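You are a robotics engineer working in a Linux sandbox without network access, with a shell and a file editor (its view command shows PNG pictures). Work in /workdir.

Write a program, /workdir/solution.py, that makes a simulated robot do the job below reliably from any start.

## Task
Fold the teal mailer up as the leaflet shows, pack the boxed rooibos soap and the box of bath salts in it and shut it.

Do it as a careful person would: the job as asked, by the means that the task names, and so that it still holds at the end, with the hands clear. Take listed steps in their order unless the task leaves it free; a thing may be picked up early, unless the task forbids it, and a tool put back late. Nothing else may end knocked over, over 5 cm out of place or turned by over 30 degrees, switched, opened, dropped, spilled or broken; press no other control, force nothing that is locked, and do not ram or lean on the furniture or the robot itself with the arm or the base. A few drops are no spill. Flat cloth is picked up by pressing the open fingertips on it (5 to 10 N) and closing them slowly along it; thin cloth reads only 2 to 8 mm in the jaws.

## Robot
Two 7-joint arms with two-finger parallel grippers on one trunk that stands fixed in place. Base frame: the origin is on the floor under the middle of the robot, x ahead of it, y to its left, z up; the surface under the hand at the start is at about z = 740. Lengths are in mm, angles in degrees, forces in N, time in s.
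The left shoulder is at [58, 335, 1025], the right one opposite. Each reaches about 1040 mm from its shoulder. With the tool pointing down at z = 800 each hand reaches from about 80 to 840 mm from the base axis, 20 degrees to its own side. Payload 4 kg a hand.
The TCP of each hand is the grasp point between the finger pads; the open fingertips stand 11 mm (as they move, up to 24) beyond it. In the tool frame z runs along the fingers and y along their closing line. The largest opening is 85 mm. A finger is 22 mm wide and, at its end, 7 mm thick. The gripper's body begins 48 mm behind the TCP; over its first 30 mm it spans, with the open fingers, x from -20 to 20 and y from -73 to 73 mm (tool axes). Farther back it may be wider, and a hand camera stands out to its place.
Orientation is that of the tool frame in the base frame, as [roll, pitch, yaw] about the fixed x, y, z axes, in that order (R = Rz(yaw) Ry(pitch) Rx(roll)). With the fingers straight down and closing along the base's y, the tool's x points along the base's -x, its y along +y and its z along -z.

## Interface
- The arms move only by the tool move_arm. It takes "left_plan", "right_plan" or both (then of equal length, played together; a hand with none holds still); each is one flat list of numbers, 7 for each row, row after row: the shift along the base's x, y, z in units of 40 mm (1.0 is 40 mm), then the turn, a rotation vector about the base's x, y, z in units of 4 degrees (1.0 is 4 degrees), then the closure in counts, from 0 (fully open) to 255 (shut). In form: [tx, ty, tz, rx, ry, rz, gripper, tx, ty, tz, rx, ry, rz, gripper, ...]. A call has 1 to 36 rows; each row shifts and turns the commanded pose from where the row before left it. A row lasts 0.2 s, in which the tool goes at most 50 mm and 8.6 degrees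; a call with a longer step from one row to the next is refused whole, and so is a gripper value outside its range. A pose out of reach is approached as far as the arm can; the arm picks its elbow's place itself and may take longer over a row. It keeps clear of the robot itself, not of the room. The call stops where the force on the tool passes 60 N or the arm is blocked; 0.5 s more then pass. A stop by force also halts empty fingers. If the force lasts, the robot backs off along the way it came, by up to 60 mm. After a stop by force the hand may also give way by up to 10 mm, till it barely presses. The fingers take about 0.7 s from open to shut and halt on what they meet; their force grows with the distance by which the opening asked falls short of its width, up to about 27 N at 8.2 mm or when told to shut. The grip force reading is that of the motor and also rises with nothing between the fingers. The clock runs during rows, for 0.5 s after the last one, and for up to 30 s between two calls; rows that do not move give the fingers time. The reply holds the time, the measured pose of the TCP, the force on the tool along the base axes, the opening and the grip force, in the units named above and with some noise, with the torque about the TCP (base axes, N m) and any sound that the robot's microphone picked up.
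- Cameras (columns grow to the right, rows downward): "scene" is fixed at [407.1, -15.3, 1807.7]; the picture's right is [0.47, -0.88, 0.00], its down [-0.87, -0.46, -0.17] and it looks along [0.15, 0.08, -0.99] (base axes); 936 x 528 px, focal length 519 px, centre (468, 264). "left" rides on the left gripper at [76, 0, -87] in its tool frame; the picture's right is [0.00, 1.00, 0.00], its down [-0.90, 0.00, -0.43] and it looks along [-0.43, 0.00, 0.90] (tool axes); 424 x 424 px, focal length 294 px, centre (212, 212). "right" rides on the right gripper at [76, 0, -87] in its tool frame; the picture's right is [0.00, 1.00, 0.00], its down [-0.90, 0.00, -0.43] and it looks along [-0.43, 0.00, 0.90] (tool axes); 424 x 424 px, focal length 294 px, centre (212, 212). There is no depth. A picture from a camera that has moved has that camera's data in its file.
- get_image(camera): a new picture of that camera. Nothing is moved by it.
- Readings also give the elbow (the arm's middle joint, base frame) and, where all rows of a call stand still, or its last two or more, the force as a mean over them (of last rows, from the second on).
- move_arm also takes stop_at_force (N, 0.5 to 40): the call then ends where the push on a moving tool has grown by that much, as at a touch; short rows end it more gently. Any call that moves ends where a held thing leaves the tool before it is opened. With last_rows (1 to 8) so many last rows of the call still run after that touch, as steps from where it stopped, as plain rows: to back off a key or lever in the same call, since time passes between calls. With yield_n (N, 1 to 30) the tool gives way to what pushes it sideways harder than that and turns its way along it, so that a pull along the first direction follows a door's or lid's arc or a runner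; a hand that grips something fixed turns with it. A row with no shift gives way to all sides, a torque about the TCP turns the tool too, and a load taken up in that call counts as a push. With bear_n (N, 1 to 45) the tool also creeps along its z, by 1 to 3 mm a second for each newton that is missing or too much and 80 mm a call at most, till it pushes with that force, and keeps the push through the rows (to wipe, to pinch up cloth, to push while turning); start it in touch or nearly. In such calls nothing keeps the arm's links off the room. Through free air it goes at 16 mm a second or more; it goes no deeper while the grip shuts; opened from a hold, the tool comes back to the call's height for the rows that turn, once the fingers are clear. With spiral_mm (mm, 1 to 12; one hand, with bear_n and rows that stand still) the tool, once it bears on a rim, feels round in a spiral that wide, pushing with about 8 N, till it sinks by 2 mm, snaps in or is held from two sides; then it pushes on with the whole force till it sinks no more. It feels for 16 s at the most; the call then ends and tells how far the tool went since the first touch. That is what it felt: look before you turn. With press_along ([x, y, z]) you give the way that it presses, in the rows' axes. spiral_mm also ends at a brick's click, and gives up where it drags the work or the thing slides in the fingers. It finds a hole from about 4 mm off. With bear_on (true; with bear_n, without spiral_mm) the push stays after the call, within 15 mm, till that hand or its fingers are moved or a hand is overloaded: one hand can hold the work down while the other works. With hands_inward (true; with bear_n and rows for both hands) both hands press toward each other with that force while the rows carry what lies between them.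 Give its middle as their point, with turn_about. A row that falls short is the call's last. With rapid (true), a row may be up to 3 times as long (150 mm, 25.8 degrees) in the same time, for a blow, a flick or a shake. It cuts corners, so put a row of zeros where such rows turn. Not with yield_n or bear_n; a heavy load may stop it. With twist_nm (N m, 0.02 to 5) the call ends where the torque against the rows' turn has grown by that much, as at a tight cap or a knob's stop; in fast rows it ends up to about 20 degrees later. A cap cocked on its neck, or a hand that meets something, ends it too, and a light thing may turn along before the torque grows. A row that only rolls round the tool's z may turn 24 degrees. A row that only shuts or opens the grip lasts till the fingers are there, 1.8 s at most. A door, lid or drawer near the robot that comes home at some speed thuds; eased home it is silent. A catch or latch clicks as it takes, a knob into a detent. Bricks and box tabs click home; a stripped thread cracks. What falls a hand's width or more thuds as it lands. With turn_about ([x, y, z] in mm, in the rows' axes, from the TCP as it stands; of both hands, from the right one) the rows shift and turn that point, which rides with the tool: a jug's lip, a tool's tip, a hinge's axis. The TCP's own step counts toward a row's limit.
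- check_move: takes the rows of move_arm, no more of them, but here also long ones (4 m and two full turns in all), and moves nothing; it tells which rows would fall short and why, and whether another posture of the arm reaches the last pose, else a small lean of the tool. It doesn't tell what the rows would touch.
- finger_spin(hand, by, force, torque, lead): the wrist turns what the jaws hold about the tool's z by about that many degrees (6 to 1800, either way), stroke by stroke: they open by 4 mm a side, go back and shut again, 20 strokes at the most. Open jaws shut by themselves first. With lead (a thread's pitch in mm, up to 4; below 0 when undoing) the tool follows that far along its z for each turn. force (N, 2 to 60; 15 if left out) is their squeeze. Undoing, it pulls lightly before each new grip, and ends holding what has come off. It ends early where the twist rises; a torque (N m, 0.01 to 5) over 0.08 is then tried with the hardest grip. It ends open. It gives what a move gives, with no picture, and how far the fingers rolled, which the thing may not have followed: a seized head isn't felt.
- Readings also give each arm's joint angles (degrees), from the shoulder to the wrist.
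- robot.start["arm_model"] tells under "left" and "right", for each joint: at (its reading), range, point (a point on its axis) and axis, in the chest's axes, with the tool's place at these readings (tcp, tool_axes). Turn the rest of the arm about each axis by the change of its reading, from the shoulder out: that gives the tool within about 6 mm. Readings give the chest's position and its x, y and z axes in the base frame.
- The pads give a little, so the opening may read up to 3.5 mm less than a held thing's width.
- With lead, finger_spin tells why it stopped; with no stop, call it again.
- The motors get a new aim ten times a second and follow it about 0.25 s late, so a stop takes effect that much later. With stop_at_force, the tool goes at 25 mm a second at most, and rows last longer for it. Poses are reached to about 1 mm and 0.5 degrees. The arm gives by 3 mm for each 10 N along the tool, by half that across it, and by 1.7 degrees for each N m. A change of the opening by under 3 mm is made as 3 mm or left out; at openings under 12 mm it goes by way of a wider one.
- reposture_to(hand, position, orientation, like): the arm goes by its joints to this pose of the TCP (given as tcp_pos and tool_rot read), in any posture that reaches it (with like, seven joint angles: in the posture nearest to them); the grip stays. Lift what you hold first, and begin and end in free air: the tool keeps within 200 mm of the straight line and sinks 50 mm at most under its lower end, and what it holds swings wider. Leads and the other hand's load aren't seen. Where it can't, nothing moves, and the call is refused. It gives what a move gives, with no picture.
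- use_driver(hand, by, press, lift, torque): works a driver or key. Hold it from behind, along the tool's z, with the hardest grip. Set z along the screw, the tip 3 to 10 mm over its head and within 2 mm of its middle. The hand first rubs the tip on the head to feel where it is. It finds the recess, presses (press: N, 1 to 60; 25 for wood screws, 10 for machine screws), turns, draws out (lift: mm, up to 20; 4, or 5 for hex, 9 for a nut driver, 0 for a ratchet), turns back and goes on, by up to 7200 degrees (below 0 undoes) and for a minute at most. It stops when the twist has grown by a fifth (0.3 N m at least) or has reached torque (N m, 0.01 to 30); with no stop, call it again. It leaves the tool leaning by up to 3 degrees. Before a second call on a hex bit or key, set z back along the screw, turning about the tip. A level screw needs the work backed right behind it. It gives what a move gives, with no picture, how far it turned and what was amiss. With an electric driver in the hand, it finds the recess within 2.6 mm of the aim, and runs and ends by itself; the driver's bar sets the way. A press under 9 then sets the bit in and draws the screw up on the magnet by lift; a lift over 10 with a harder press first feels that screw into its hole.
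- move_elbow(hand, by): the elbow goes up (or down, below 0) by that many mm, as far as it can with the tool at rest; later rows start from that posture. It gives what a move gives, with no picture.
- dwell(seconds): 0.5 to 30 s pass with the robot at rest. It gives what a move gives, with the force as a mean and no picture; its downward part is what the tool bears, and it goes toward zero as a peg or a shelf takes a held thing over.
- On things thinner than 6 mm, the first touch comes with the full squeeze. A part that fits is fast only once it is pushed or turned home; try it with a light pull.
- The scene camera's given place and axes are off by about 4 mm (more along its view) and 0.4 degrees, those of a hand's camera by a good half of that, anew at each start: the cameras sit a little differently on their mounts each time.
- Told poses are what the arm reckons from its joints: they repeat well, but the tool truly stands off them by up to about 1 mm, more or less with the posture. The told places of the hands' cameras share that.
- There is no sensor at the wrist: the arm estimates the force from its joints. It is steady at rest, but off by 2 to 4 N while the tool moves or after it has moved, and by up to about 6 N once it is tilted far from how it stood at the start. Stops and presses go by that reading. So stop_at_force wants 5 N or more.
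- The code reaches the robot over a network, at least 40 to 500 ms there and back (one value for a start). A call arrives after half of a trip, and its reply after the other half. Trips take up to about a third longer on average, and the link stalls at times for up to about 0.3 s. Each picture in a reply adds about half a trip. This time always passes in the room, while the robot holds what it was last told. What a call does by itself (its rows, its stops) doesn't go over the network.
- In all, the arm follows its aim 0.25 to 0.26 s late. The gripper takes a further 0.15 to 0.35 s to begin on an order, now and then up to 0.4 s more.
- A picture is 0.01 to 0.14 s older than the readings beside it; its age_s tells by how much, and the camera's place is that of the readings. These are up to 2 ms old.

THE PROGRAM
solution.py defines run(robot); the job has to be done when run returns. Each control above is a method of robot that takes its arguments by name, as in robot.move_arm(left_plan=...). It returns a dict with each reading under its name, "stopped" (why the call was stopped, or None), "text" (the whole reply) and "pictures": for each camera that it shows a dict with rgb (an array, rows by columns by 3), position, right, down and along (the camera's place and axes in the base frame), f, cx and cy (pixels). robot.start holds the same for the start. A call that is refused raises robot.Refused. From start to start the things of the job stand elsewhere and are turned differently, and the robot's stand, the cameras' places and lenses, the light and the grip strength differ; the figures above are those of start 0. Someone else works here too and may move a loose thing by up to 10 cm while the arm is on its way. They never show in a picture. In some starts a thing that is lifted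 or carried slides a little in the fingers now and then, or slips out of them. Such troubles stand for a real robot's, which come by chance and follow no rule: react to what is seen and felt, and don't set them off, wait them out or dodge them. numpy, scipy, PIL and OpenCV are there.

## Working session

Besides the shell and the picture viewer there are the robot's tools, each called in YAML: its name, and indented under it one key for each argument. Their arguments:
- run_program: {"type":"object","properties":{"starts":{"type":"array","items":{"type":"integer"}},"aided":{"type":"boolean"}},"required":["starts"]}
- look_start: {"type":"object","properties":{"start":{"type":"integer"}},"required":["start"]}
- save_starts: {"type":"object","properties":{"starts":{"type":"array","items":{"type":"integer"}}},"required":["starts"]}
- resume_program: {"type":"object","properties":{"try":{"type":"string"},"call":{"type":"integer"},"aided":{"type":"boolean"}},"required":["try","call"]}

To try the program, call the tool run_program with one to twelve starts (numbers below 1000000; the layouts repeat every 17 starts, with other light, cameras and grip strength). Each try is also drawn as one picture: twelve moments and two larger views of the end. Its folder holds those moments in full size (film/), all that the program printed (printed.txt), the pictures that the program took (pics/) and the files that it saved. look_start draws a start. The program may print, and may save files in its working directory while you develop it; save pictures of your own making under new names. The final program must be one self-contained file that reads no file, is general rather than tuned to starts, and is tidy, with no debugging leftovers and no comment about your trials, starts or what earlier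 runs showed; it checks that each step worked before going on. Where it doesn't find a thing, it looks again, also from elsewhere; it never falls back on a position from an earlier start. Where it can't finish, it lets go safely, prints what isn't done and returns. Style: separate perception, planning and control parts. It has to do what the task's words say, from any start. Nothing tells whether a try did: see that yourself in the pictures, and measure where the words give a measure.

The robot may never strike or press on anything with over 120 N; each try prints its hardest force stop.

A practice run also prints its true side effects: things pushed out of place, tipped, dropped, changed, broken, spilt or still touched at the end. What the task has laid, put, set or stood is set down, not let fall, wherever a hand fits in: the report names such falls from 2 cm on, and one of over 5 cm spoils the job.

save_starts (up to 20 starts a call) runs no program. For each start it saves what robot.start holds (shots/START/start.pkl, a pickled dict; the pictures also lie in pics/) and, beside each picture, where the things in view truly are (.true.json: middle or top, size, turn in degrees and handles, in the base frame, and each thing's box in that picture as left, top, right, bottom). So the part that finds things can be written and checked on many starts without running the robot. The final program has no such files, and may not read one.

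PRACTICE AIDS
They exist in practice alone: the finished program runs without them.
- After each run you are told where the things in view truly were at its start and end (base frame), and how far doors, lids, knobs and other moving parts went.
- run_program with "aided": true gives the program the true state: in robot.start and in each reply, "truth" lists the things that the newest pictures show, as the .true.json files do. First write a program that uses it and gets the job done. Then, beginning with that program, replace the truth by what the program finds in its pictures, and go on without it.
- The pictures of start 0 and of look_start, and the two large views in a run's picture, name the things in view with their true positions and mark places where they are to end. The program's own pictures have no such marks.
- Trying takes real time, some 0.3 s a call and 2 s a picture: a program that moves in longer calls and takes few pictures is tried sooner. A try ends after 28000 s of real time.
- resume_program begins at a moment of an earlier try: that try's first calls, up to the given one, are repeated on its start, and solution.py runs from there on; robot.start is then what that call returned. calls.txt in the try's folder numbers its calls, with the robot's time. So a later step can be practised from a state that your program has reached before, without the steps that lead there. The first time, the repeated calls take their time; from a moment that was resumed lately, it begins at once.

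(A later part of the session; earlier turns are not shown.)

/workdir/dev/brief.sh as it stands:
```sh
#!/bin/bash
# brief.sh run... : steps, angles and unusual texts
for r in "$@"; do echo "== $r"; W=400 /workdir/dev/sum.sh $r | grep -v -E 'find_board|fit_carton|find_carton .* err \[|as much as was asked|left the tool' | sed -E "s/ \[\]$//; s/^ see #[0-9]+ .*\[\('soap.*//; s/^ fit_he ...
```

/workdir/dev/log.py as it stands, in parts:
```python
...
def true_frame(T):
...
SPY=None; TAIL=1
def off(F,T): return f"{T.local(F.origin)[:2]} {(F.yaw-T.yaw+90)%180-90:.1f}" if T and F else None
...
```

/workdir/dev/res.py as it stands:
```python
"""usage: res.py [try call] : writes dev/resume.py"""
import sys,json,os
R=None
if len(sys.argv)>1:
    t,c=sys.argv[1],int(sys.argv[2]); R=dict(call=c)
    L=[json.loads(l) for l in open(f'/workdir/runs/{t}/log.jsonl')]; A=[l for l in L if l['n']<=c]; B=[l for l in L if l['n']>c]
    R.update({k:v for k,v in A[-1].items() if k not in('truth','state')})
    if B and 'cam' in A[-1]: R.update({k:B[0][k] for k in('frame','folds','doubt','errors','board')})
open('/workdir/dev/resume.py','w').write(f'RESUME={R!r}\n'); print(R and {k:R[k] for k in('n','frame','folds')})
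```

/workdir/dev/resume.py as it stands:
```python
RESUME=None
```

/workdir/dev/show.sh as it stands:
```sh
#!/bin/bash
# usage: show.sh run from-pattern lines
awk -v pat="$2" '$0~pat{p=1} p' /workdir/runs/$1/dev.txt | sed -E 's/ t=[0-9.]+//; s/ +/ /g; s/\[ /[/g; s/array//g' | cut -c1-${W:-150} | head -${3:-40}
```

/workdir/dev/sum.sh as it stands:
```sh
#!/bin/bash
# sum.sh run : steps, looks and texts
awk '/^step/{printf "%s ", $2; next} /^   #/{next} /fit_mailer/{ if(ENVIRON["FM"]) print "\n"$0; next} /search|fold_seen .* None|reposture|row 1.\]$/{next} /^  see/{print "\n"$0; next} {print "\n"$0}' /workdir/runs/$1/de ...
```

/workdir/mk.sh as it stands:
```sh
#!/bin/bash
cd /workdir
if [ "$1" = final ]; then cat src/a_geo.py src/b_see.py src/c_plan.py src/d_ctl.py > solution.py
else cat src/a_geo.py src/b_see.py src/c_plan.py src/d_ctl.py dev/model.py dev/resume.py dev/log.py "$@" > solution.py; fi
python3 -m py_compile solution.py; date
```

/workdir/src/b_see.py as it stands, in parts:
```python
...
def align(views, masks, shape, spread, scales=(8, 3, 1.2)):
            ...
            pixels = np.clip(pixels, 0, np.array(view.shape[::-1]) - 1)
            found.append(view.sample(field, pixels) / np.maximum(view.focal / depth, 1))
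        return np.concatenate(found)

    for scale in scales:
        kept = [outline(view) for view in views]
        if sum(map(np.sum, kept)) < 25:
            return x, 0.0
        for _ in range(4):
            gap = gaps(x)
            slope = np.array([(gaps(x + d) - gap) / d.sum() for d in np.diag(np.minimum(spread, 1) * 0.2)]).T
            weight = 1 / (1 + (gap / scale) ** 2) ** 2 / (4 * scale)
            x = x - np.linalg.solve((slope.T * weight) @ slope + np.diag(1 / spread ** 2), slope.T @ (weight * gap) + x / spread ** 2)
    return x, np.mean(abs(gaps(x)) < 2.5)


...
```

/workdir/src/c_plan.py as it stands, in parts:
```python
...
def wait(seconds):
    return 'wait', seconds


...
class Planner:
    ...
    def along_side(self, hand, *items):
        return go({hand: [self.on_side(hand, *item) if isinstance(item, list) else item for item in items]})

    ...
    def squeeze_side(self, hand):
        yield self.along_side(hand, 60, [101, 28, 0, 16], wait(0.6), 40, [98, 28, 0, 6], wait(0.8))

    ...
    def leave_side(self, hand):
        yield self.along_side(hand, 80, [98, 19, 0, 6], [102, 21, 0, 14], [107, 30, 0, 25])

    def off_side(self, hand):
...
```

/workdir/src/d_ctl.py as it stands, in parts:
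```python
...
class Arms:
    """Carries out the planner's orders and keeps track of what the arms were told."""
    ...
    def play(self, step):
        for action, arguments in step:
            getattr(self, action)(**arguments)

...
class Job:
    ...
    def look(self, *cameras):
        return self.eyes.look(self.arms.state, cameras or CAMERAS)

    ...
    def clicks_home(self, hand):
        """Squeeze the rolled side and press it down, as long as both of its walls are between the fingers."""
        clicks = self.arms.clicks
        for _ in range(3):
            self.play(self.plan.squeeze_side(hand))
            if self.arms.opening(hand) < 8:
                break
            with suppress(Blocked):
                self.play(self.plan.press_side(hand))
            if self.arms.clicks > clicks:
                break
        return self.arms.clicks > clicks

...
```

run_program:
  starts: [170,171,173,175]
  aided: true

```text
start 170: the program ran to its end; ended at 469 s after 173 calls; force stops 0; side effects: none; picture: runs/073_start170/film.png
truly, at the start (base frame, mm): teal mailer middle [577.0, 259.0, 741.0], turned -113.0 degrees; boxed rooibos soap middle [573.0, -173.0, 757.0], turned -58.0 degrees; teal mailer inside top [581.0, 257.0, 743.0], turned -113.0 degrees; box of bath salts middle [652.0, -125.0, 757.0], turned -58.0 degrees; teal mailer front wall middle [494.0, 295.0, 741.0], turned to 0.0 degrees (shut 90.0, open 0.0); teal mailer right front ear middle [447.0, 183.0, 741.0], turned to -0.0 degrees (shut 90.0, open 0.0); toiletries board middle [612.0, -149.0, 744.0], turned -58.0 degrees; teal mailer right inner wall middle [498.0, 76.0, 741.0], turned to 0.0 degrees (shut 90.0, open 0.0); teal mailer left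 front ear middle [544.0, 405.0, 741.0], turned to -0.0 degrees (shut 90.0, open 0.0); teal mailer right outer wall middle [525.0, 140.0, 741.0], turned to -0.0 degrees (shut 90.0, open 0.0); teal mailer right wall top middle [512.0, 108.0, 741.0], turned to 0.0 degrees (shut 90.0, open 0.0); teal mailer left outer wall middle [629.0, 378.0, 741.0], turned to -0.0 degrees (shut 90.0, open 0.0); teal mailer back wall middle [660.0, 223.0, 741.0], turned to -0.0 degrees (shut 90.0, open 0.0); teal mailer left wall top middle [643.0, 410.0, 741.0], turned to 0.0 degrees (shut 90.0, open 0.0); teal mailer right back ear middle [611.0, 112.0, 741.0], turned to 0.0 degrees (shut 90.0, open 0.0); teal mailer left inner wall middle [656.0, 442.0, 741.0], turned to 0.0 degrees (shut 90.0, open 0.0)
truly, at the end (base frame, mm): teal mailer middle [556.0, 136.0, 741.0], turned -90.0 degrees; toiletries board middle [612.0, -149.0, 744.0], turned -58.0 degrees; teal mailer right wall top middle [556.0, 41.0, 805.0], turned to 87.4 degrees (shut 90.0, open 0.0); teal mailer right outer wall middle [556.0, 37.0, 773.0], turned to 89.6 degrees (shut 90.0, open 0.0); teal mailer left wall top middle [556.0, 231.0, 804.0], turned to 91.8 degrees (shut 90.0, open 0.0); teal mailer right lid wing middle [556.0, 49.0, 781.0], turned to 91.0 degrees (shut 90.0, open 0.0); teal mailer left outer wall middle [556.0, 234.0, 773.0], turned to 89.6 degrees (shut 90.0, open 0.0); teal mailer left inner wall middle [556.0, 227.0, 773.0], turned to 87.6 degrees (shut 90.0, open 0.0); teal mailer back wall middle [614.0, 136.0, 773.0], turned to 91.1 degrees (shut 90.0, open 0.0); teal mailer lid middle [556.0, 136.0, 804.0], turned to 89.2 degrees (shut 90.0, open 0.0); teal mailer tuck flap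 middle [499.0, 136.0, 776.0], turned to 90.4 degrees (shut 90.0, open 0.0); teal mailer front wall middle [497.0, 136.0, 773.0], turned to 89.3 degrees (shut 90.0, open 0.0); mailer leaflet middle [994.0, 129.0, 873.0], turned -77.0 degrees
truly, parts that move: teal mailer front wall turns from 90 (shut) to 0 (open) degrees: 0 at the start, 0 to 136.7 on the way, 89.3 at the end; teal mailer right front ear turns from 90 (shut) to 0 (open) degrees: -0 at the start, -3.3 to 151.5 on the way, 89.5 at the end; teal mailer right inner wall turns from 90 (shut) to 0 (open) degrees: 0 at the start, 0 to 132.9 on the way, 91.9 at the end; teal mailer left front ear turns from 90 (shut) to 0 (open) degrees: -0 at the start, -3.4 to 148.8 on the way, 89.5 at the end; teal mailer right outer wall turns from 90 (shut) to 0 (open) degrees: -0 at the start, -0 to 90.5 on the way, 89.6 at the end; teal mailer right wall top turns from 90 (shut) to 0 (open) degrees: 0 at the start, -1.8 to 90 on the way, 87.4 at the end; teal mailer left outer wall turns from 90 (shut) to 0 (open) degrees: -0 at the start, -0.1 to 90.5 on the way, 89.6 at the end; teal mailer back wall turns from 90 (shut) to 0 (open) degrees: -0 at the start, -0 to 135.1 on the way, 91.1 at the end
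The mailer is folded, packed and shut.

start 171: the program ran to its end; ended at 478 s after 174 calls; force stops 0; side effects: none; picture: runs/073_start171/film.png
truly, at the start (base frame, mm): teal mailer middle [508.0, 151.0, 741.0], turned -143.0 degrees; boxed rooibos soap middle [623.0, -222.0, 757.0], turned 112.0 degrees; teal mailer inside top [511.0, 148.0, 743.0], turned -143.0 degrees; box of bath salts middle [537.0, -256.0, 757.0], turned 112.0 degrees; toiletries board middle [580.0, -239.0, 744.0], turned 112.0 degrees; teal mailer right lid wing middle [530.0, -59.0, 741.0], turned to 0.0 degrees (shut 90.0, open 0.0); teal mailer front wall middle [453.0, 223.0, 741.0], turned to 0.0 degrees (shut 90.0, open 0.0); teal mailer left outer wall middle [612.0, 230.0, 741.0], turned to -0.0 degrees (shut 90.0, open 0.0); teal mailer back wall middle [563.0, 79.0, 741.0], turned to -0.0 degrees (shut 90.0, open 0.0); teal mailer left front ear middle [550.0, 296.0, 741.0], turned to -0.0 degrees (shut 90.0, open 0.0); teal mailer right back ear middle [466.0, 7.0, 741.0], turned to 0.0 degrees (shut 90.0, open 0.0); teal mailer tuck flap middle [669.0, -59.0, 741.0], turned to -0.0 degrees (shut 90.0, open 0.0); teal mailer left wall top middle [639.0, 251.0, 741.0], turned to 0.0 degrees (shut 90.0, open 0.0); teal mailer left back ear middle [659.0, 154.0, 741.0], turned to 0.0 degrees (shut 90.0, open 0.0); teal mailer right outer wall middle [405.0, 73.0, 741.0], turned to -0.0 degrees (shut 90.0, open 0.0); teal mailer lid middle [617.0, 9.0, 741.0], turned to -0.0 degrees (shut 90.0, open 0.0)
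truly, at the end (base frame, mm): teal mailer middle [558.0, 132.0, 741.0], turned -90.0 degrees; teal mailer right wall top middle [557.0, 36.0, 804.0], turned to 91.0 degrees (shut 90.0, open 0.0); teal mailer right outer wall middle [557.0, 33.0, 773.0], turned to 89.6 degrees (shut 90.0, open 0.0); teal mailer left wall top middle [558.0, 227.0, 804.0], turned to 90.8 degrees (shut 90.0, open 0.0); teal mailer right lid wing middle [557.0, 45.0, 782.0], turned to 91.5 degrees (shut 90.0, open 0.0); teal mailer left outer wall middle [558.0, 230.0, 773.0], turned to 89.6 degrees (shut 90.0, open 0.0); teal mailer left inner wall middle [558.0, 223.0, 773.0], turned to 88.5 degrees (shut 90.0, open 0.0); toiletries board middle [580.0, -239.0, 744.0], turned 112.0 degrees; teal mailer back wall middle [616.0, 132.0, 773.0], turned to 91.2 degrees (shut 90.0, open 0.0); teal mailer lid middle [558.0, 132.0, 805.0], turned to 88.3 degrees (shut 90.0, open 0.0); teal mailer tuck flap middle [501.0, 132.0, 777.0], turned to 91.3 degrees (shut 90.0, open 0.0); teal mailer front wall middle [498.0, 132.0, 773.0], turned to 89.2 degrees (shut 90.0, open 0.0); mailer leaflet middle [999.0, 164.0, 873.0], turned -90.0 degrees
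truly, parts that move: teal mailer right lid wing turns from 90 (shut) to 0 (open) degrees: 0 at the start, 0 to 159.5 on the way, 91.5 at the end; teal mailer front wall turns from 90 (shut) to 0 (open) degrees: 0 at the start, 0 to 134.9 on the way, 89.2 at the end; teal mailer left outer wall turns from 90 (shut) to 0 (open) degrees: -0 at the start, -0.1 to 90.5 on the way, 89.6 at the end; teal mailer back wall turns from 90 (shut) to 0 (open) degrees: -0 at the start, -0 to 136.1 on the way, 91.2 at the end; teal mailer left front ear turns from 90 (shut) to 0 (open) degrees: -0 at the start, -1.3 to 148.8 on the way, 89.5 at the end; teal mailer right back ear turns from 90 (shut) to 0 (open) degrees: 0 at the start, -2.4 to 143.1 on the way, 89.5 at the end; teal mailer tuck flap turns from 90 (shut) to 0 (open) degrees: -0 at the start, -0 to 115.6 on the way, 91.3 at the end; teal mailer left wall top turns from 90 (shut) to 0 (open) degrees: 0 at the start, -1.5 to 92.2 on the way, 90.8 at the end
The mailer is folded, packed and shut.

start 173: the program ran to its end; ended at 491 s after 177 calls; force stops 0; side effects: none; picture: runs/073_start173/film.png
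truly, at the start (base frame, mm): teal mailer middle [437.0, 169.0, 741.0], turned -82.0 degrees; boxed rooibos soap middle [461.0, -201.0, 757.0], turned -135.0 degrees; teal mailer inside top [441.0, 170.0, 743.0], turned -82.0 degrees; box of bath salts middle [526.0, -266.0, 757.0], turned -135.0 degrees; teal mailer back wall middle [527.0, 182.0, 741.0], turned to -0.0 degrees (shut 90.0, open 0.0); teal mailer left back ear middle [508.0, 302.0, 741.0], turned to 0.0 degrees (shut 90.0, open 0.0); teal mailer left outer wall middle [418.0, 298.0, 741.0], turned to -0.0 degrees (shut 90.0, open 0.0); teal mailer lid middle [615.0, 196.0, 741.0], turned to -0.0 degrees (shut 90.0, open 0.0); teal mailer left lid wing middle [599.0, 305.0, 741.0], turned to 0.0 degrees (shut 90.0, open 0.0); teal mailer left wall top middle [413.0, 332.0, 741.0], turned to 0.0 degrees (shut 90.0, open 0.0); teal mailer front wall middle [348.0, 156.0, 741.0], turned to 0.0 degrees (shut 90.0, open 0.0); teal mailer left inner wall middle [408.0, 366.0, 741.0], turned to 0.0 degrees (shut 90.0, open 0.0); teal mailer right back ear middle [544.0, 62.0, 741.0], turned to 0.0 degrees (shut 90.0, open 0.0); teal mailer left front ear middle [331.0, 276.0, 741.0], turned to -0.0 degrees (shut 90.0, open 0.0); teal mailer right outer wall middle [457.0, 40.0, 741.0], turned to -0.0 degrees (shut 90.0, open 0.0); teal mailer right lid wing middle [632.0, 86.0, 741.0], turned to 0.0 degrees (shut 90.0, open 0.0)
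truly, at the end (base frame, mm): teal mailer middle [545.0, 138.0, 741.0], turned -90.0 degrees; teal mailer right wall top middle [545.0, 42.0, 805.0], turned to 85.3 degrees (shut 90.0, open 0.0); teal mailer left wall top middle [544.0, 233.0, 805.0], turned to 87.0 degrees (shut 90.0, open 0.0); teal mailer right outer wall middle [545.0, 39.0, 773.0], turned to 89.6 degrees (shut 90.0, open 0.0); teal mailer right lid wing middle [545.0, 51.0, 780.0], turned to 90.2 degrees (shut 90.0, open 0.0); teal mailer right inner wall middle [545.0, 46.0, 774.0], turned to 94.0 degrees (shut 90.0, open 0.0); teal mailer left outer wall middle [544.0, 236.0, 773.0], turned to 89.6 degrees (shut 90.0, open 0.0); teal mailer left inner wall middle [544.0, 229.0, 774.0], turned to 92.3 degrees (shut 90.0, open 0.0); mailer leaflet middle [879.0, -52.0, 873.0], turned -94.0 degrees; teal mailer back wall middle [603.0, 138.0, 773.0], turned to 91.2 degrees (shut 90.0, open 0.0); teal mailer lid middle [545.0, 138.0, 804.0], turned to 89.4 degrees (shut 90.0, open 0.0); toiletries board middle [494.0, -233.0, 744.0], turned -135.0 degrees; teal mailer tuck flap middle [488.0, 137.0, 775.0], turned to 90.2 degrees (shut 90.0, open 0.0); teal mailer front wall middle [485.0, 137.0, 773.0], turned to 89.1 degrees (shut 90.0, open 0.0); small orange t-shirt middle [862.0, 446.0, 773.0], its own corners (two of the hem, then the upper outer ends) [[797.0, 440.0, 741.0], [845.0, 443.0, 741.0], [895.0, 346.0, 741.0], [808.0, 519.0, 741.0]], the middle of its top edge [942.0, 433.0, 742.0], 19% lying open
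truly, parts that move: teal mailer back wall turns from 90 (shut) to 0 (open) degrees: -0 at the start, -0 to 135.4 on the way, 91.2 at the end; teal mailer left back ear turns from 90 (shut) to 0 (open) degrees: 0 at the start, -1.5 to 147.1 on the way, 89.5 at the end; teal mailer left outer wall turns from 90 (shut) to 0 (open) degrees: -0 at the start, -0.1 to 90.5 on the way, 89.6 at the end; teal mailer lid turns from 90 (shut) to 0 (open) degrees: -0 at the start, -31 to 94.8 on the way, 89.4 at the end; teal mailer left lid wing turns from 90 (shut) to 0 (open) degrees: 0 at the start, -0.5 to 160 on the way, 92 at the end; teal mailer left wall top turns from 90 (shut) to 0 (open) degrees: 0 at the start, -1.6 to 87.9 on the way, 87 at the end; teal mailer front wall turns from 90 (shut) to 0 (open) degrees: 0 at the start, 0 to 137 on the way, 89.1 at the end; teal mailer left inner wall turns from 90 (shut) to 0 (open) degrees: 0 at the start, 0 to 128.7 on the way, 92.3 at the end
The mailer is folded, packed and shut.

start 175: the program ran to its end; ended at 508 s after 176 calls; force stops 0; side effects: none; picture: runs/073_start175/film.png
truly, at the start (base frame, mm): teal mailer middle [560.0, 291.0, 741.0], turned -70.0 degrees; boxed rooibos soap middle [510.0, -98.0, 757.0], turned -107.0 degrees; teal mailer inside top [563.0, 292.0, 743.0], turned -70.0 degrees; box of bath salts middle [598.0, -125.0, 757.0], turned -107.0 degrees; toiletries board middle [554.0, -112.0, 744.0], turned -107.0 degrees; teal mailer left outer wall middle [516.0, 413.0, 741.0], turned to -0.0 degrees (shut 90.0, open 0.0); teal mailer left front ear middle [435.0, 375.0, 741.0], turned to -0.0 degrees (shut 90.0, open 0.0); teal mailer left wall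 top middle [504.0, 446.0, 741.0], turned to 0.0 degrees (shut 90.0, open 0.0); teal mailer left inner wall middle [493.0, 478.0, 741.0], turned to 0.0 degrees (shut 90.0, open 0.0); teal mailer left back ear middle [603.0, 435.0, 741.0], turned to 0.0 degrees (shut 90.0, open 0.0); teal mailer front wall middle [475.0, 260.0, 741.0], turned to 0.0 degrees (shut 90.0, open 0.0); teal mailer back wall middle [645.0, 321.0, 741.0], turned to -0.0 degrees (shut 90.0, open 0.0); teal mailer right inner wall middle [627.0, 103.0, 741.0], turned to 0.0 degrees (shut 90.0, open 0.0); teal mailer left lid wing middle [692.0, 455.0, 741.0], turned to 0.0 degrees (shut 90.0, open 0.0); teal mailer right front ear middle [517.0, 146.0, 741.0], turned to -0.0 degrees (shut 90.0, open 0.0); teal mailer right wall top middle [615.0, 135.0, 741.0], turned to 0.0 degrees (shut 90.0, open 0.0)
truly, at the end (base frame, mm): teal mailer middle [549.0, 139.0, 741.0], turned -90.0 degrees; toiletries board middle [554.0, -112.0, 744.0], turned -107.0 degrees; teal mailer right wall top middle [549.0, 44.0, 805.0], turned to 78.7 degrees (shut 90.0, open 0.0); teal mailer left wall top middle [550.0, 235.0, 804.0], turned to 92.9 degrees (shut 90.0, open 0.0); teal mailer right outer wall middle [549.0, 41.0, 773.0], turned to 89.7 degrees (shut 90.0, open 0.0); teal mailer right lid wing middle [548.0, 52.0, 781.0], turned to 89.1 degrees (shut 90.0, open 0.0); teal mailer right inner wall middle [549.0, 48.0, 775.0], turned to 100.5 degrees (shut 90.0, open 0.0); teal mailer left outer wall middle [550.0, 238.0, 773.0], turned to 89.6 degrees (shut 90.0, open 0.0); teal mailer left inner wall middle [550.0, 231.0, 773.0], turned to 86.4 degrees (shut 90.0, open 0.0); teal mailer back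 wall middle [608.0, 139.0, 773.0], turned to 91.2 degrees (shut 90.0, open 0.0); teal mailer lid middle [549.0, 139.0, 804.0], turned to 89.2 degrees (shut 90.0, open 0.0); teal mailer tuck flap middle [493.0, 140.0, 776.0], turned to 90.5 degrees (shut 90.0, open 0.0); teal mailer front wall middle [490.0, 140.0, 773.0], turned to 89.1 degrees (shut 90.0, open 0.0); mailer leaflet middle [975.0, 232.0, 873.0], turned -89.0 degrees
truly, parts that move: teal mailer left outer wall turns from 90 (shut) to 0 (open) degrees: -0 at the start, -0.2 to 90.5 on the way, 89.6 at the end; teal mailer left front ear turns from 90 (shut) to 0 (open) degrees: -0 at the start, -3.4 to 146.3 on the way, 89.5 at the end; teal mailer left wall top turns from 90 (shut) to 0 (open) degrees: 0 at the start, -1.5 to 94.4 on the way, 92.9 at the end; teal mailer left inner wall turns from 90 (shut) to 0 (open) degrees: 0 at the start, 0 to 129.8 on the way, 86.4 at the end; teal mailer left back ear turns from 90 (shut) to 0 (open) degrees: 0 at the start, -1.3 to 149.2 on the way, 89.5 at the end; teal mailer front wall turns from 90 (shut) to 0 (open) degrees: 0 at the start, 0 to 136.9 on the way, 89.1 at the end; teal mailer back wall turns from 90 (shut) to 0 (open) degrees: -0 at the start, -0 to 135.3 on the way, 91.2 at the end; teal mailer right inner wall turns from 90 (shut) to 0 (open) degrees: 0 at the start, 0 to 135.8 on the way, 100.5 at the end
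The mailer is folded, packed and shut.
```

```bash
cd /workdir; dev/brief.sh $(ls runs | grep ^073)
```

```text
== 073_start170
unwind unwind hover #4 drag #10 front_wall #19 fw=78 #22 fw=78 raise_lid back_wall #35 bw=74 fw=78 ear ear #41 bw=67 fw=72 lbe=86 lfe=85 swap ear ear #51 bw=68 fw=73 lbe=86 lfe=85 rbe=82 rfe=85 crease_side pinch_side raise_side #61 bw=68 fw=72 lbe=86 lfe=85 rbe=82 rfe=85 riw=38 row=43 clamp_ears roll_side squeeze_side press_side squeeze_side press_side CLICK leave_side slide #78 bw=88 fw=88 lbe=85 lfe=83 lid=-5 pinch_front leave_front hold crease_side pinch_side raise_side #95 bw=88 fw=88 lbe=86 lfe=85 liw=41 low=43 lid=-5 row=90 roll_side squeeze_side press_side CLICK leave_side clear_hands look_down over_carton feel_down grasp held [-0.9 -1.6 2.1] 1.00 [-1. , 0.8, -0. ] bring over_mailer held [-0.9 0.6 3.5] 0.83 [-0.2, 0.4, 0.2] lower back_out leave_mailer look_down over_carton feel_down grasp held [-2.3 -1.4 3.3] 0.96 [-2.9, 1. , 0.2] bring over_mailer held [-3. 0.2 1.6] 0.98 [-2.8, 0.9, 0.7] lower back_out leave_mailer pinch_front leave_front turn_to_tuck pinch_tuck bend_tuck wing pinch_tuck pass_tuck wing shut_lid #173 bw=91 fw=89 liw=88 low=90 lwt=92 lid=89 rlw=91 row=90 rwt=87 tf=90 The mailer is folded, packed and shut. 
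== 073_start171
unwind unwind hover #4 drag #10 front_wall #19 fw=77 #22 fw=77 raise_lid back_wall #35 bw=74 fw=77 lid=-2 ear ear #41 bw=68 fw=71 lbe=85 lfe=85 lid=-2 swap ear ear #51 bw=69 fw=71 lbe=85 lfe=85 lid=-2 rbe=80 rfe=85 crease_side pinch_side raise_side #61 bw=69 fw=71 lbe=85 lfe=85 lid=-2 rbe=80 rfe=85 riw=39 row=43 clamp_ears roll_side squeeze_side press_side leave_side slide #78 bw=91 fw=91 lbe=83 lfe=82 lid=-5 pinch_front leave_front hold crease_side pinch_side raise_side #95 bw=90 fw=88 lbe=86 lfe=85 liw=41 low=42 lid=-5 row=90 rwt=91 roll_side squeeze_side press_side CLICK leave_side clear_hands look_down over_carton feel_down grasp held [-0.4 -0.7 0.8] 1.00 [2.2, 0.1, -0.4] bring over_mailer held [0.6 -0.3 0.6] 1.00 [2.1, 0.2, 0.2] lower back_out leave_mailer look_down over_carton feel_down grasp held [-1.8 -1.7 0.8] 1.00 [-0.5, 0.2, -0.2] bring over_mailer held [-1.2 -2.1 -1.1] 1.00 [0.4, -0.7, -0. ] lower back_out leave_mailer pinch_front leave_front turn_to_tuck pinch_tuck bend_tuck wing pinch_tuck pass_tuck wing shut_lid #174 bw=91 fw=89 liw=88 low=90 lwt=91 lid=88 rlw=92 row=90 rwt=91 tf=91 The mailer is folded, packed and shut. 
== 073_start173
unwind unwind hover #4 drag #10 front_wall #19 fw=78 #22 fw=78 raise_lid back_wall #35 bw=74 fw=78 ear ear #41 bw=68 fw=74 lbe=84 lfe=82 lid=-2 swap ear ear #51 bw=66 fw=74 lbe=84 lfe=82 lid=-2 rbe=85 rfe=83 crease_side pinch_side raise_side #61 bw=66 fw=74 lbe=84 lfe=82 lid=-2 rbe=85 rfe=83 riw=40 row=44 clamp_ears roll_side squeeze_side press_side CLICK leave_side slide #78 bw=91 fw=91 lbe=84 lfe=82 lid=-6 pinch_front leave_front hold crease_side pinch_side raise_side #96 bw=90 fw=88 lfe=84 liw=41 low=42 lid=-5 riw=94 row=90 rwt=86 roll_side squeeze_side press_side CLICK leave_side clear_hands look_down over_carton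 feel_down grasp held [0.4 -2.4 3.6] 0.87 [-0.5, 0. , -0.2] bring over_mailer held [0.6 -1.3 3.8] 0.74 [-0.2, -0.4, -0.5] lower back_out leave_mailer look_down over_carton feel_down grasp held [-2. -3.3 4.9] 0.72 [-3.2, -0.4, -1.1] bring over_mailer held [-2.4 -1.1 3.9] 0.70 [-3.4, -0.6, -0.7] lower back_out leave_mailer pinch_front leave_front turn_to_tuck pinch_tuck bend_tuck wing pinch_tuck pass_tuck wing shut_lid #177 bw=91 fw=89 liw=92 low=90 lwt=87 lid=89 riw=94 rlw=90 row=90 rwt=85 tf=90 The mailer is folded, packed and shut. 
== 073_start175
unwind unwind hover #5 drag #11 front_wall #20 fw=78 #23 fw=78 raise_lid back_wall #36 bw=74 fw=78 ear ear #42 bw=65 fw=72 lbe=85 lfe=83 swap ear ear #52 bw=67 fw=73 lbe=85 lfe=83 rbe=84 rfe=83 crease_side pinch_side raise_side #62 bw=67 fw=73 lbe=85 lfe=83 rbe=84 rfe=83 riw=39 row=43 clamp_ears roll_side squeeze_side press_side squeeze_side press_side CLICK leave_side slide #79 bw=88 fw=88 lbe=84 lfe=82 lid=-5 pinch_front leave_front hold crease_side pinch_side raise_side #97 bw=88 fw=89 lbe=85 lfe=85 liw=41 low=42 lid=-5 row=90 rwt=79 roll_side squeeze_side press_side CLICK leave_side clear_hands look_down over_carton feel_down grasp held [-0.3 0.5 0.1] 1.00 [0.5, 0.3, -1.7] bring over_mailer held [0.2 0.8 -0.1] 1.00 [1.1, 0.3, -0.9] lower back_out leave_mailer look_down over_carton feel_down grasp held [-0.5 -0.4 0.4] 1.00 [-1.2, 0.1, -1. ] bring over_mailer held [-1.1 0.2 -1.4] 1.00 [-0.4, 0.1, -0.9] lower back_out leave_mailer pinch_front leave_front turn_to_tuck pinch_tuck bend_tuck wing pinch_tuck pass_tuck wing shut_lid #176 bw=91 fw=89 liw=86 low=90 lwt=93 lid=89 riw=100 rlw=89 row=90 rwt=79 tf=90 The mailer is folded, packed and shut. 
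```

```bash
cd /workdir && for s in 175 170 171 173; do W=150 dev/show.sh 073_start$s 'step roll_side' 40 | awk '/step leave_side/{exit} {print}' | grep -v step; echo; done; for s in 175 170 171 173; do grep -A3 'step press_side' runs/073_start$s/dev.txt | grep ' l \[' | head -1| cut -c1-150; done
```

```text
 #65 r [106. 8.2 72. ] e [-0.8 1.4 1.3] F [-1.2 0. 3.2] w 80.4 [8 64 -48 116 -9 -41 14]
 #66 r [78. 20.1 62.2] e [-0.6 1.6 1.6] F [-2. -0.3 2.4] w 47.2 [38 50 -23 105 -51 -32 20]
 #67 r [87.7 27.2 41.8] e [-5. 2.1 13.6] F [-2.8 -2.1 19.2] w 18.8 [54 56 -16 83 -104 -49 62]
 #68 l [-99.9 -0.2 57.6] e [-0.9 -0.3 -0.4] F [0.9 0.1 0.7] w 15.6 [20 38 34 107 -29 45 -60]
 #69 r [93.3 27.3 33.2] e [-1.6 2.3 5.3] F [-2.5 -0.4 8. ] w 10.8 [54 56 -16 84 -104 -49 62]
 #70 r [94.3 26.4 18.7] e [-6.9 8.3 36.1] F [-0.4 -0.3 49.3] w 9.6 [54 58 -15 85 -101 -47 58]
 #71 r [94.6 26.5 30.1] e [-0.5 1.6 2.2] F [-3.5 1. 3.5] w 9.6 [54 57 -16 83 -104 -49 62]
 #72 r [94.8 25. 17.4] e [-6.6 7. 34.8] F [2.3 -3.5 45.3] w 9.6 [54 58 -16 84 -102 -48 58]
 TXT 72 ['heard: click, click']

 #64 r [105. 6.2 70.2] e [-1.8 -0.5 -0.6] F [2.5 -0.1 0.8] w 80.5 [-4 70 -56 122 -10 -44 26]
 #65 r [77. 18.3 60.2] e [-1.7 -0.3 -0.6] F [0.5 -1.1 1.5] w 47.6 [24 53 -39 113 -46 -43 25]
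 #66 r [89.9 23.2 35.8] e [-2.9 -1.9 7.7] F [3.3 -4.4 15.4] w 17.8 [42 56 -32 94 -89 -57 52]
 #67 l [-98.6 0.6 56.6] e [0.4 0.6 -1.4] F [0.1 -0.5 -0.7] w 16.1 [22 36 27 106 -23 43 -72]
 #68 r [94.7 24.2 26.5] e [-0.3 -0.9 -1.5] F [1.9 -1.7 3.5] w 10.1 [42 57 -31 94 -88 -57 52]
 #69 r [94.1 23.9 18.9] e [-6.5 5.6 34.2] F [5.3 -1.5 50.9] w 9.4 [42 58 -30 95 -86 -56 48]
 #70 r [94.2 23.5 27.6] e [-1. -1.6 -0.3] F [0.5 -0.6 0.8] w 9.4 [42 57 -32 94 -89 -57 53]
 #71 r [94.7 23.7 16.7] e [-6. 5.5 32.2] F [1.8 -0. 44.4] w 9.4 [42 58 -31 95 -86 -56 49]
 TXT 71 ['heard: click, click']

 #64 r [107.4 6.9 72.4] e [0.6 0.2 1.6] F [0.2 -4.3 5.1] w 80.4 [1 63 -47 128 -2 -47 10]
 #65 r [78.8 18.3 62.5] e [0.1 -0.2 1.8] F [1. -4.5 3.1] w 47.7 [31 48 -29 119 -41 -40 12]
 #66 r [89.1 25. 38.6] e [-3.5 -0.1 10.5] F [-2.6 -1.1 15.8] w 18.9 [55 50 -12 100 -96 -43 48]
 #67 l [-99.4 0.2 56.5] e [-0.3 0.2 -1.5] F [-0.4 -0.2 -1.8] w 15.9 [35 38 43 112 -36 45 -62]
 #68 r [94.9 24.9 31.5] e [-0. -0.1 3.5] F [-0.5 -1.8 4.8] w 11.7 [55 50 -11 100 -96 -43 48]
 #69 r [95.4 22.9 16.6] e [-4.7 4.8 30.7] F [-2. -2.3 0.9] w 9.9 [55 52 -11 100 -96 -42 47]
 TXT 69 ['heard: click, click', 'stopped in row 10 (right hand): the held thing left the tool; the commanded pose is now the measured one']
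 #70 l [-99.2 -0.3 58.6] e [-0.1 -0.2 0.6] F [-1.4 0.6 -1.1] w 15.9 [35 37 43 111 -35 45 -62]
 #70 r [94.9 23.6 15.5] e [-4.8 5.5 29.6] F [5.3 -4.1 49.8] w 10.5 [55 52 -10 100 -94 -41 45]

 #64 r [105.7 8.5 71.6] e [-1.1 1.7 0.8] F [2.1 0.2 1.4] w 80.4 [3 62 -45 128 -1 -49 8]
 #65 r [77.6 19.9 61.3] e [-0.9 1.2 0.6] F [-0.1 -1.1 2.6] w 46.8 [33 48 -27 119 -40 -41 10]
 #66 r [90.7 25. 28.8] e [-2.2 0. 0.7] F [-1.2 0.6 0. ] w 18.0 [54 51 -15 100 -95 -46 47]
 TXT 66 ['stopped in row 9 (right hand): the held thing left the tool; the commanded pose is now the measured one']
 #67 l [-99.5 -0.2 49.8] e [-0.4 1.8 4.8] F [0.3 0.7 13.3] w 16.3 [20 33 22 113 -20 37 -77]
 #67 r [91.1 24.7 28.7] e [-1.7 -0.4 0.6] F [-2.8 1.3 0.2] w 17.7 [54 51 -15 100 -94 -46 46]
 #68 l [-98.8 0.4 57.9] e [0.2 0.5 -0.2] F [1.2 -1.7 -3.7] w 16.3 [21 32 22 112 -19 39 -78]
 #69 r [95. 24.9 27.8] e [-0.1 -0.2 -0.2] F [-0.7 1. 0.7] w 10.4 [54 51 -15 100 -95 -46 46]
 #70 r [94.3 25.4 18.5] e [-5.7 6.5 32. ] F [4.6 -1.3 48.2] w 9.5 [54 53 -14 101 -91 -46 41]
 TXT 70 ['heard: click, click']

   #102 t=321.4 l [-96.2  25.7  17.6] e [ 1.9  8.1 28.3] F [-0.6  1.1 56.7] w 9.6 [-19  64 -57 129 -50 -66  53]
   #100 t=297.8 l [-96.7  26.2  17. ] e [ 1.2  8.8 27.6] F [-5.5  1.3 51.1] w 9.4 [-16  60 -51 129 -48 -62  49]
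   #70 t=206.8 l [-99.2  -0.3  58.6] e [-0.1 -0.2  0.6] F [-1.4  0.6 -1.1] w 15.9 [ 35  37  43 111 -35  45 -62]
   #102 t=296.1 l [-97.7  26.2  18.6] e [-0.   8.6 28.6] F [-3.3  2.1 52. ] w 9.5 [-12  58 -46 131 -45 -62  42]
```

```bash
cd /workdir && cat > dev/x6.py <<'EOF'
def custom(job, stages):
    def t():
        A=job.arms; F=job.plan.frame; P=job.plan
        def see():
            v=job.look('scene','left'); T=SPY.truth
            print('true',off(true_frame(T),F), ' '.join(f"{n[12:]}={t['now']:.1f}" for n,t in sorted(T.items()) if 'now' in t and n.startswith('teal') and abs(t['now'])>1.5))
        see()
        for f in (15,30,44):
            job.play([P.along_side('right',40,[98,16,0,6,f],[102,16,0,15,f],wait(0.8))] if f==15 else [P.along_side('right',25,[102,16,0,15,f],wait(0.8))]); see()
        job.play([P.along_side('right',80,[102,21,0,15],[107,30,0,25])]); see()
    return [('t',t)]
Arms.let_go=lambda s:None
EOF
python3 dev/res.py 073_start175 72; ./mk.sh dev/x6.py
```

```text
{'n': 72, 'frame': [499.4777904914375, 253.49484568109432, -89.71255316558491], 'folds': {'front': 73, 'back': 67, 'lid': 0, 'left back ear': 84, 'left front ear': 84, 'right back ear': 84, 'right front ear': 84, 'right inner': 39, 'right outer': 42}}
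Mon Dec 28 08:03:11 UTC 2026
```

resume_program:
  try: "073_start175"
  call: 72
  aided: true

```text
start 175: the program ran to its end; ended at 245 s after 14 calls; force stops 0; side effects: none; picture: runs/074_start175/film.png
truly, at the start (base frame, mm): teal mailer middle [560.0, 291.0, 741.0], turned -70.0 degrees; boxed rooibos soap middle [510.0, -98.0, 757.0], turned -107.0 degrees; teal mailer inside top [563.0, 292.0, 743.0], turned -70.0 degrees; box of bath salts middle [598.0, -125.0, 757.0], turned -107.0 degrees; toiletries board middle [554.0, -112.0, 744.0], turned -107.0 degrees; teal mailer left outer wall middle [516.0, 413.0, 741.0], turned to -0.0 degrees (shut 90.0, open 0.0); teal mailer left front ear middle [435.0, 375.0, 741.0], turned to -0.0 degrees (shut 90.0, open 0.0); teal mailer left wall top middle [504.0, 446.0, 741.0], turned to 0.0 degrees (shut 90.0, open 0.0); teal mailer left inner wall middle [493.0, 478.0, 741.0], turned to 0.0 degrees (shut 90.0, open 0.0); teal mailer left back ear middle [603.0, 435.0, 741.0], turned to 0.0 degrees (shut 90.0, open 0.0); teal mailer front wall middle [475.0, 260.0, 741.0], turned to 0.0 degrees (shut 90.0, open 0.0); teal mailer back wall middle [645.0, 321.0, 741.0], turned to -0.0 degrees (shut 90.0, open 0.0); teal mailer right inner wall middle [627.0, 103.0, 741.0], turned to 0.0 degrees (shut 90.0, open 0.0); teal mailer left lid wing middle [692.0, 455.0, 741.0], turned to 0.0 degrees (shut 90.0, open 0.0); teal mailer right front ear middle [517.0, 146.0, 741.0], turned to -0.0 degrees (shut 90.0, open 0.0); teal mailer right wall top middle [615.0, 135.0, 741.0], turned to 0.0 degrees (shut 90.0, open 0.0)
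truly, at the end (base frame, mm): teal mailer middle [504.0, 254.0, 741.0], turned -89.0 degrees; boxed rooibos soap middle [510.0, -98.0, 757.0], turned -107.0 degrees; teal mailer inside top [508.0, 254.0, 743.0], turned -89.0 degrees; box of bath salts middle [598.0, -125.0, 757.0], turned -107.0 degrees; teal mailer right wall top middle [505.0, 159.0, 804.0], turned to 90.6 degrees (shut 90.0, open 0.0); teal mailer right inner wall middle [505.0, 163.0, 773.0], turned to 88.7 degrees (shut 90.0, open 0.0); teal mailer right outer wall middle [505.0, 155.0, 773.0], turned to 89.5 degrees (shut 90.0, open 0.0); teal mailer right back ear middle [539.0, 159.0, 773.0], turned to 89.5 degrees (shut 90.0, open 0.0); teal mailer left front ear middle [469.0, 352.0, 773.0], turned to 82.8 degrees (shut 90.0, open 0.0); teal mailer left back ear middle [538.0, 352.0, 773.0], turned to 84.2 degrees (shut 90.0, open 0.0); teal mailer left outer wall middle [503.0, 384.0, 742.0], turned to 0.5 degrees (shut 90.0, open 0.0); teal mailer left lid wing middle [573.0, 365.0, 862.0], turned to -0.4 degrees (shut 90.0, open 0.0); teal mailer right lid wing middle [575.0, 144.0, 862.0], turned to 0.0 degrees (shut 90.0, open 0.0); teal mailer left wall top middle [503.0, 419.0, 742.0], turned to 0.4 degrees (shut 90.0, open 0.0); teal mailer back wall middle [565.0, 254.0, 773.0], turned to 87.6 degrees (shut 90.0, open 0.0); teal mailer front wall middle [444.0, 253.0, 773.0], turned to 87.8 degrees (shut 90.0, open 0.0)
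truly, parts that move: teal mailer left outer wall turns from 90 (shut) to 0 (open) degrees: -0 at the start, -0.2 to 2.1 on the way, 0.5 at the end; teal mailer left front ear turns from 90 (shut) to 0 (open) degrees: -0 at the start, -3.4 to 146.3 on the way, 82.8 at the end; teal mailer left wall top turns from 90 (shut) to 0 (open) degrees: 0 at the start, 0 to 0.4 on the way, 0.4 at the end; teal mailer left inner wall turns from 90 (shut) to 0 (open) degrees: 0 at the start, 0 to 0 on the way, -0 at the end; teal mailer left back ear turns from 90 (shut) to 0 (open) degrees: 0 at the start, -1.3 to 149.2 on the way, 84.2 at the end; teal mailer front wall turns from 90 (shut) to 0 (open) degrees: 0 at the start, 0 to 136.9 on the way, 87.8 at the end; teal mailer back wall turns from 90 (shut) to 0 (open) degrees: -0 at the start, -0 to 135.3 on the way, 87.6 at the end; teal mailer right inner wall turns from 90 (shut) to 0 (open) degrees: 0 at the start, 0 to 135.8 on the way, 88.7 at the end
The mailer is folded, packed and shut.
```

```bash
cd /workdir && grep -v '  see' runs/074_start175/dev.txt | cut -c1-200
```

```text
true [-0.4  5.3] -0.0 back wall=83.7 left back ear=84.2 left front ear=82.8 right back ear=89.6 right front ear=89.6 right inner wall=96.5 right outer wall=90.0 right wall top=83.9
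step - #74
   #75 t=233.7 r [92.9 24.6 16.7] e [-3.6  2.2 12.2] F [-0.9 -1.8 16.4] w 14.8 [  54   58  -16   84 -102  -48   59]
true [-0.6  4.6] 0.2 back wall=87.5 left back ear=84.2 left front ear=82.8 right back ear=90.0 right front ear=90.0 right inner wall=91.9 right outer wall=90.4 right wall top=88.5
step - #77
   #78 t=236.9 r [92.6 24.3 16.1] e [-6.   4.5 23. ] F [ 0.3 -1.6 30. ] w 14.8 [  53   58  -16   84 -102  -47   59]
true [-0.6  4.6] 0.2 back wall=87.5 left back ear=84.2 left front ear=82.8 right back ear=90.0 right front ear=90.0 right inner wall=91.8 right outer wall=90.4 right wall top=88.6
step - #80
   #81 t=240.3 r [92.  24.1 15.4] e [-8.6  6.7 33. ] F [-0.6  0.2 41.7] w 14.8 [  53   58  -16   85 -102  -46   58]
true [-0.8  4.6] 0.2 back wall=87.5 left back ear=84.2 left front ear=82.8 right back ear=90.0 right front ear=90.0 right inner wall=88.7 right outer wall=90.4 right wall top=91.7
step - #83
   #84 t=243.5 r [93.1 26.3 32.8] e [-1.4  1.2  2.7] F [-1.2 -0.6  3.3] w 24.8 [  54   57  -16   84 -103  -49   61]
true [-0.4  4.6] 0.1 back wall=87.6 left back ear=84.2 left front ear=82.8 right back ear=89.5 right front ear=89.5 right inner wall=88.7 right outer wall=89.5 right wall top=90.6
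The mailer is folded, packed and shut.
```

```bash
cd /workdir && python3 - <<'EOF'
def sub(path, a, b):
    s=open(path).read(); assert s.count(a)==1,(path,a,s.count(a))
    open(path,'w').write(s.replace(a,b))
P='src/c_plan.py'; C='src/d_ctl.py'
sub(P,"""        yield self.along_side(hand, 80, [98, 19, 0, 6], [102, 21, 0, 14], [107, 30, 0, 25])
""","""        \"\"\"With the fingers loosened, the palm first presses the side's top flat.\"\"\"
        yield self.along_side(hand, 60, [98, 16, 0, 6, 25], [102, 16, 0, 15, 25], wait(0.8), 80, [102, 21, 0, 15], [107, 30, 0, 25])
""")
sub(C,"""        for _ in range(3):
            self.play(self.plan.squeeze_side(hand))""","""        for _ in range(4):
            self.play(self.plan.squeeze_side(hand))""")
EOF
python3 dev/res.py; ./mk.sh; cp -r src old/src_075
```

```text
None
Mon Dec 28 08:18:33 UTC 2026
```

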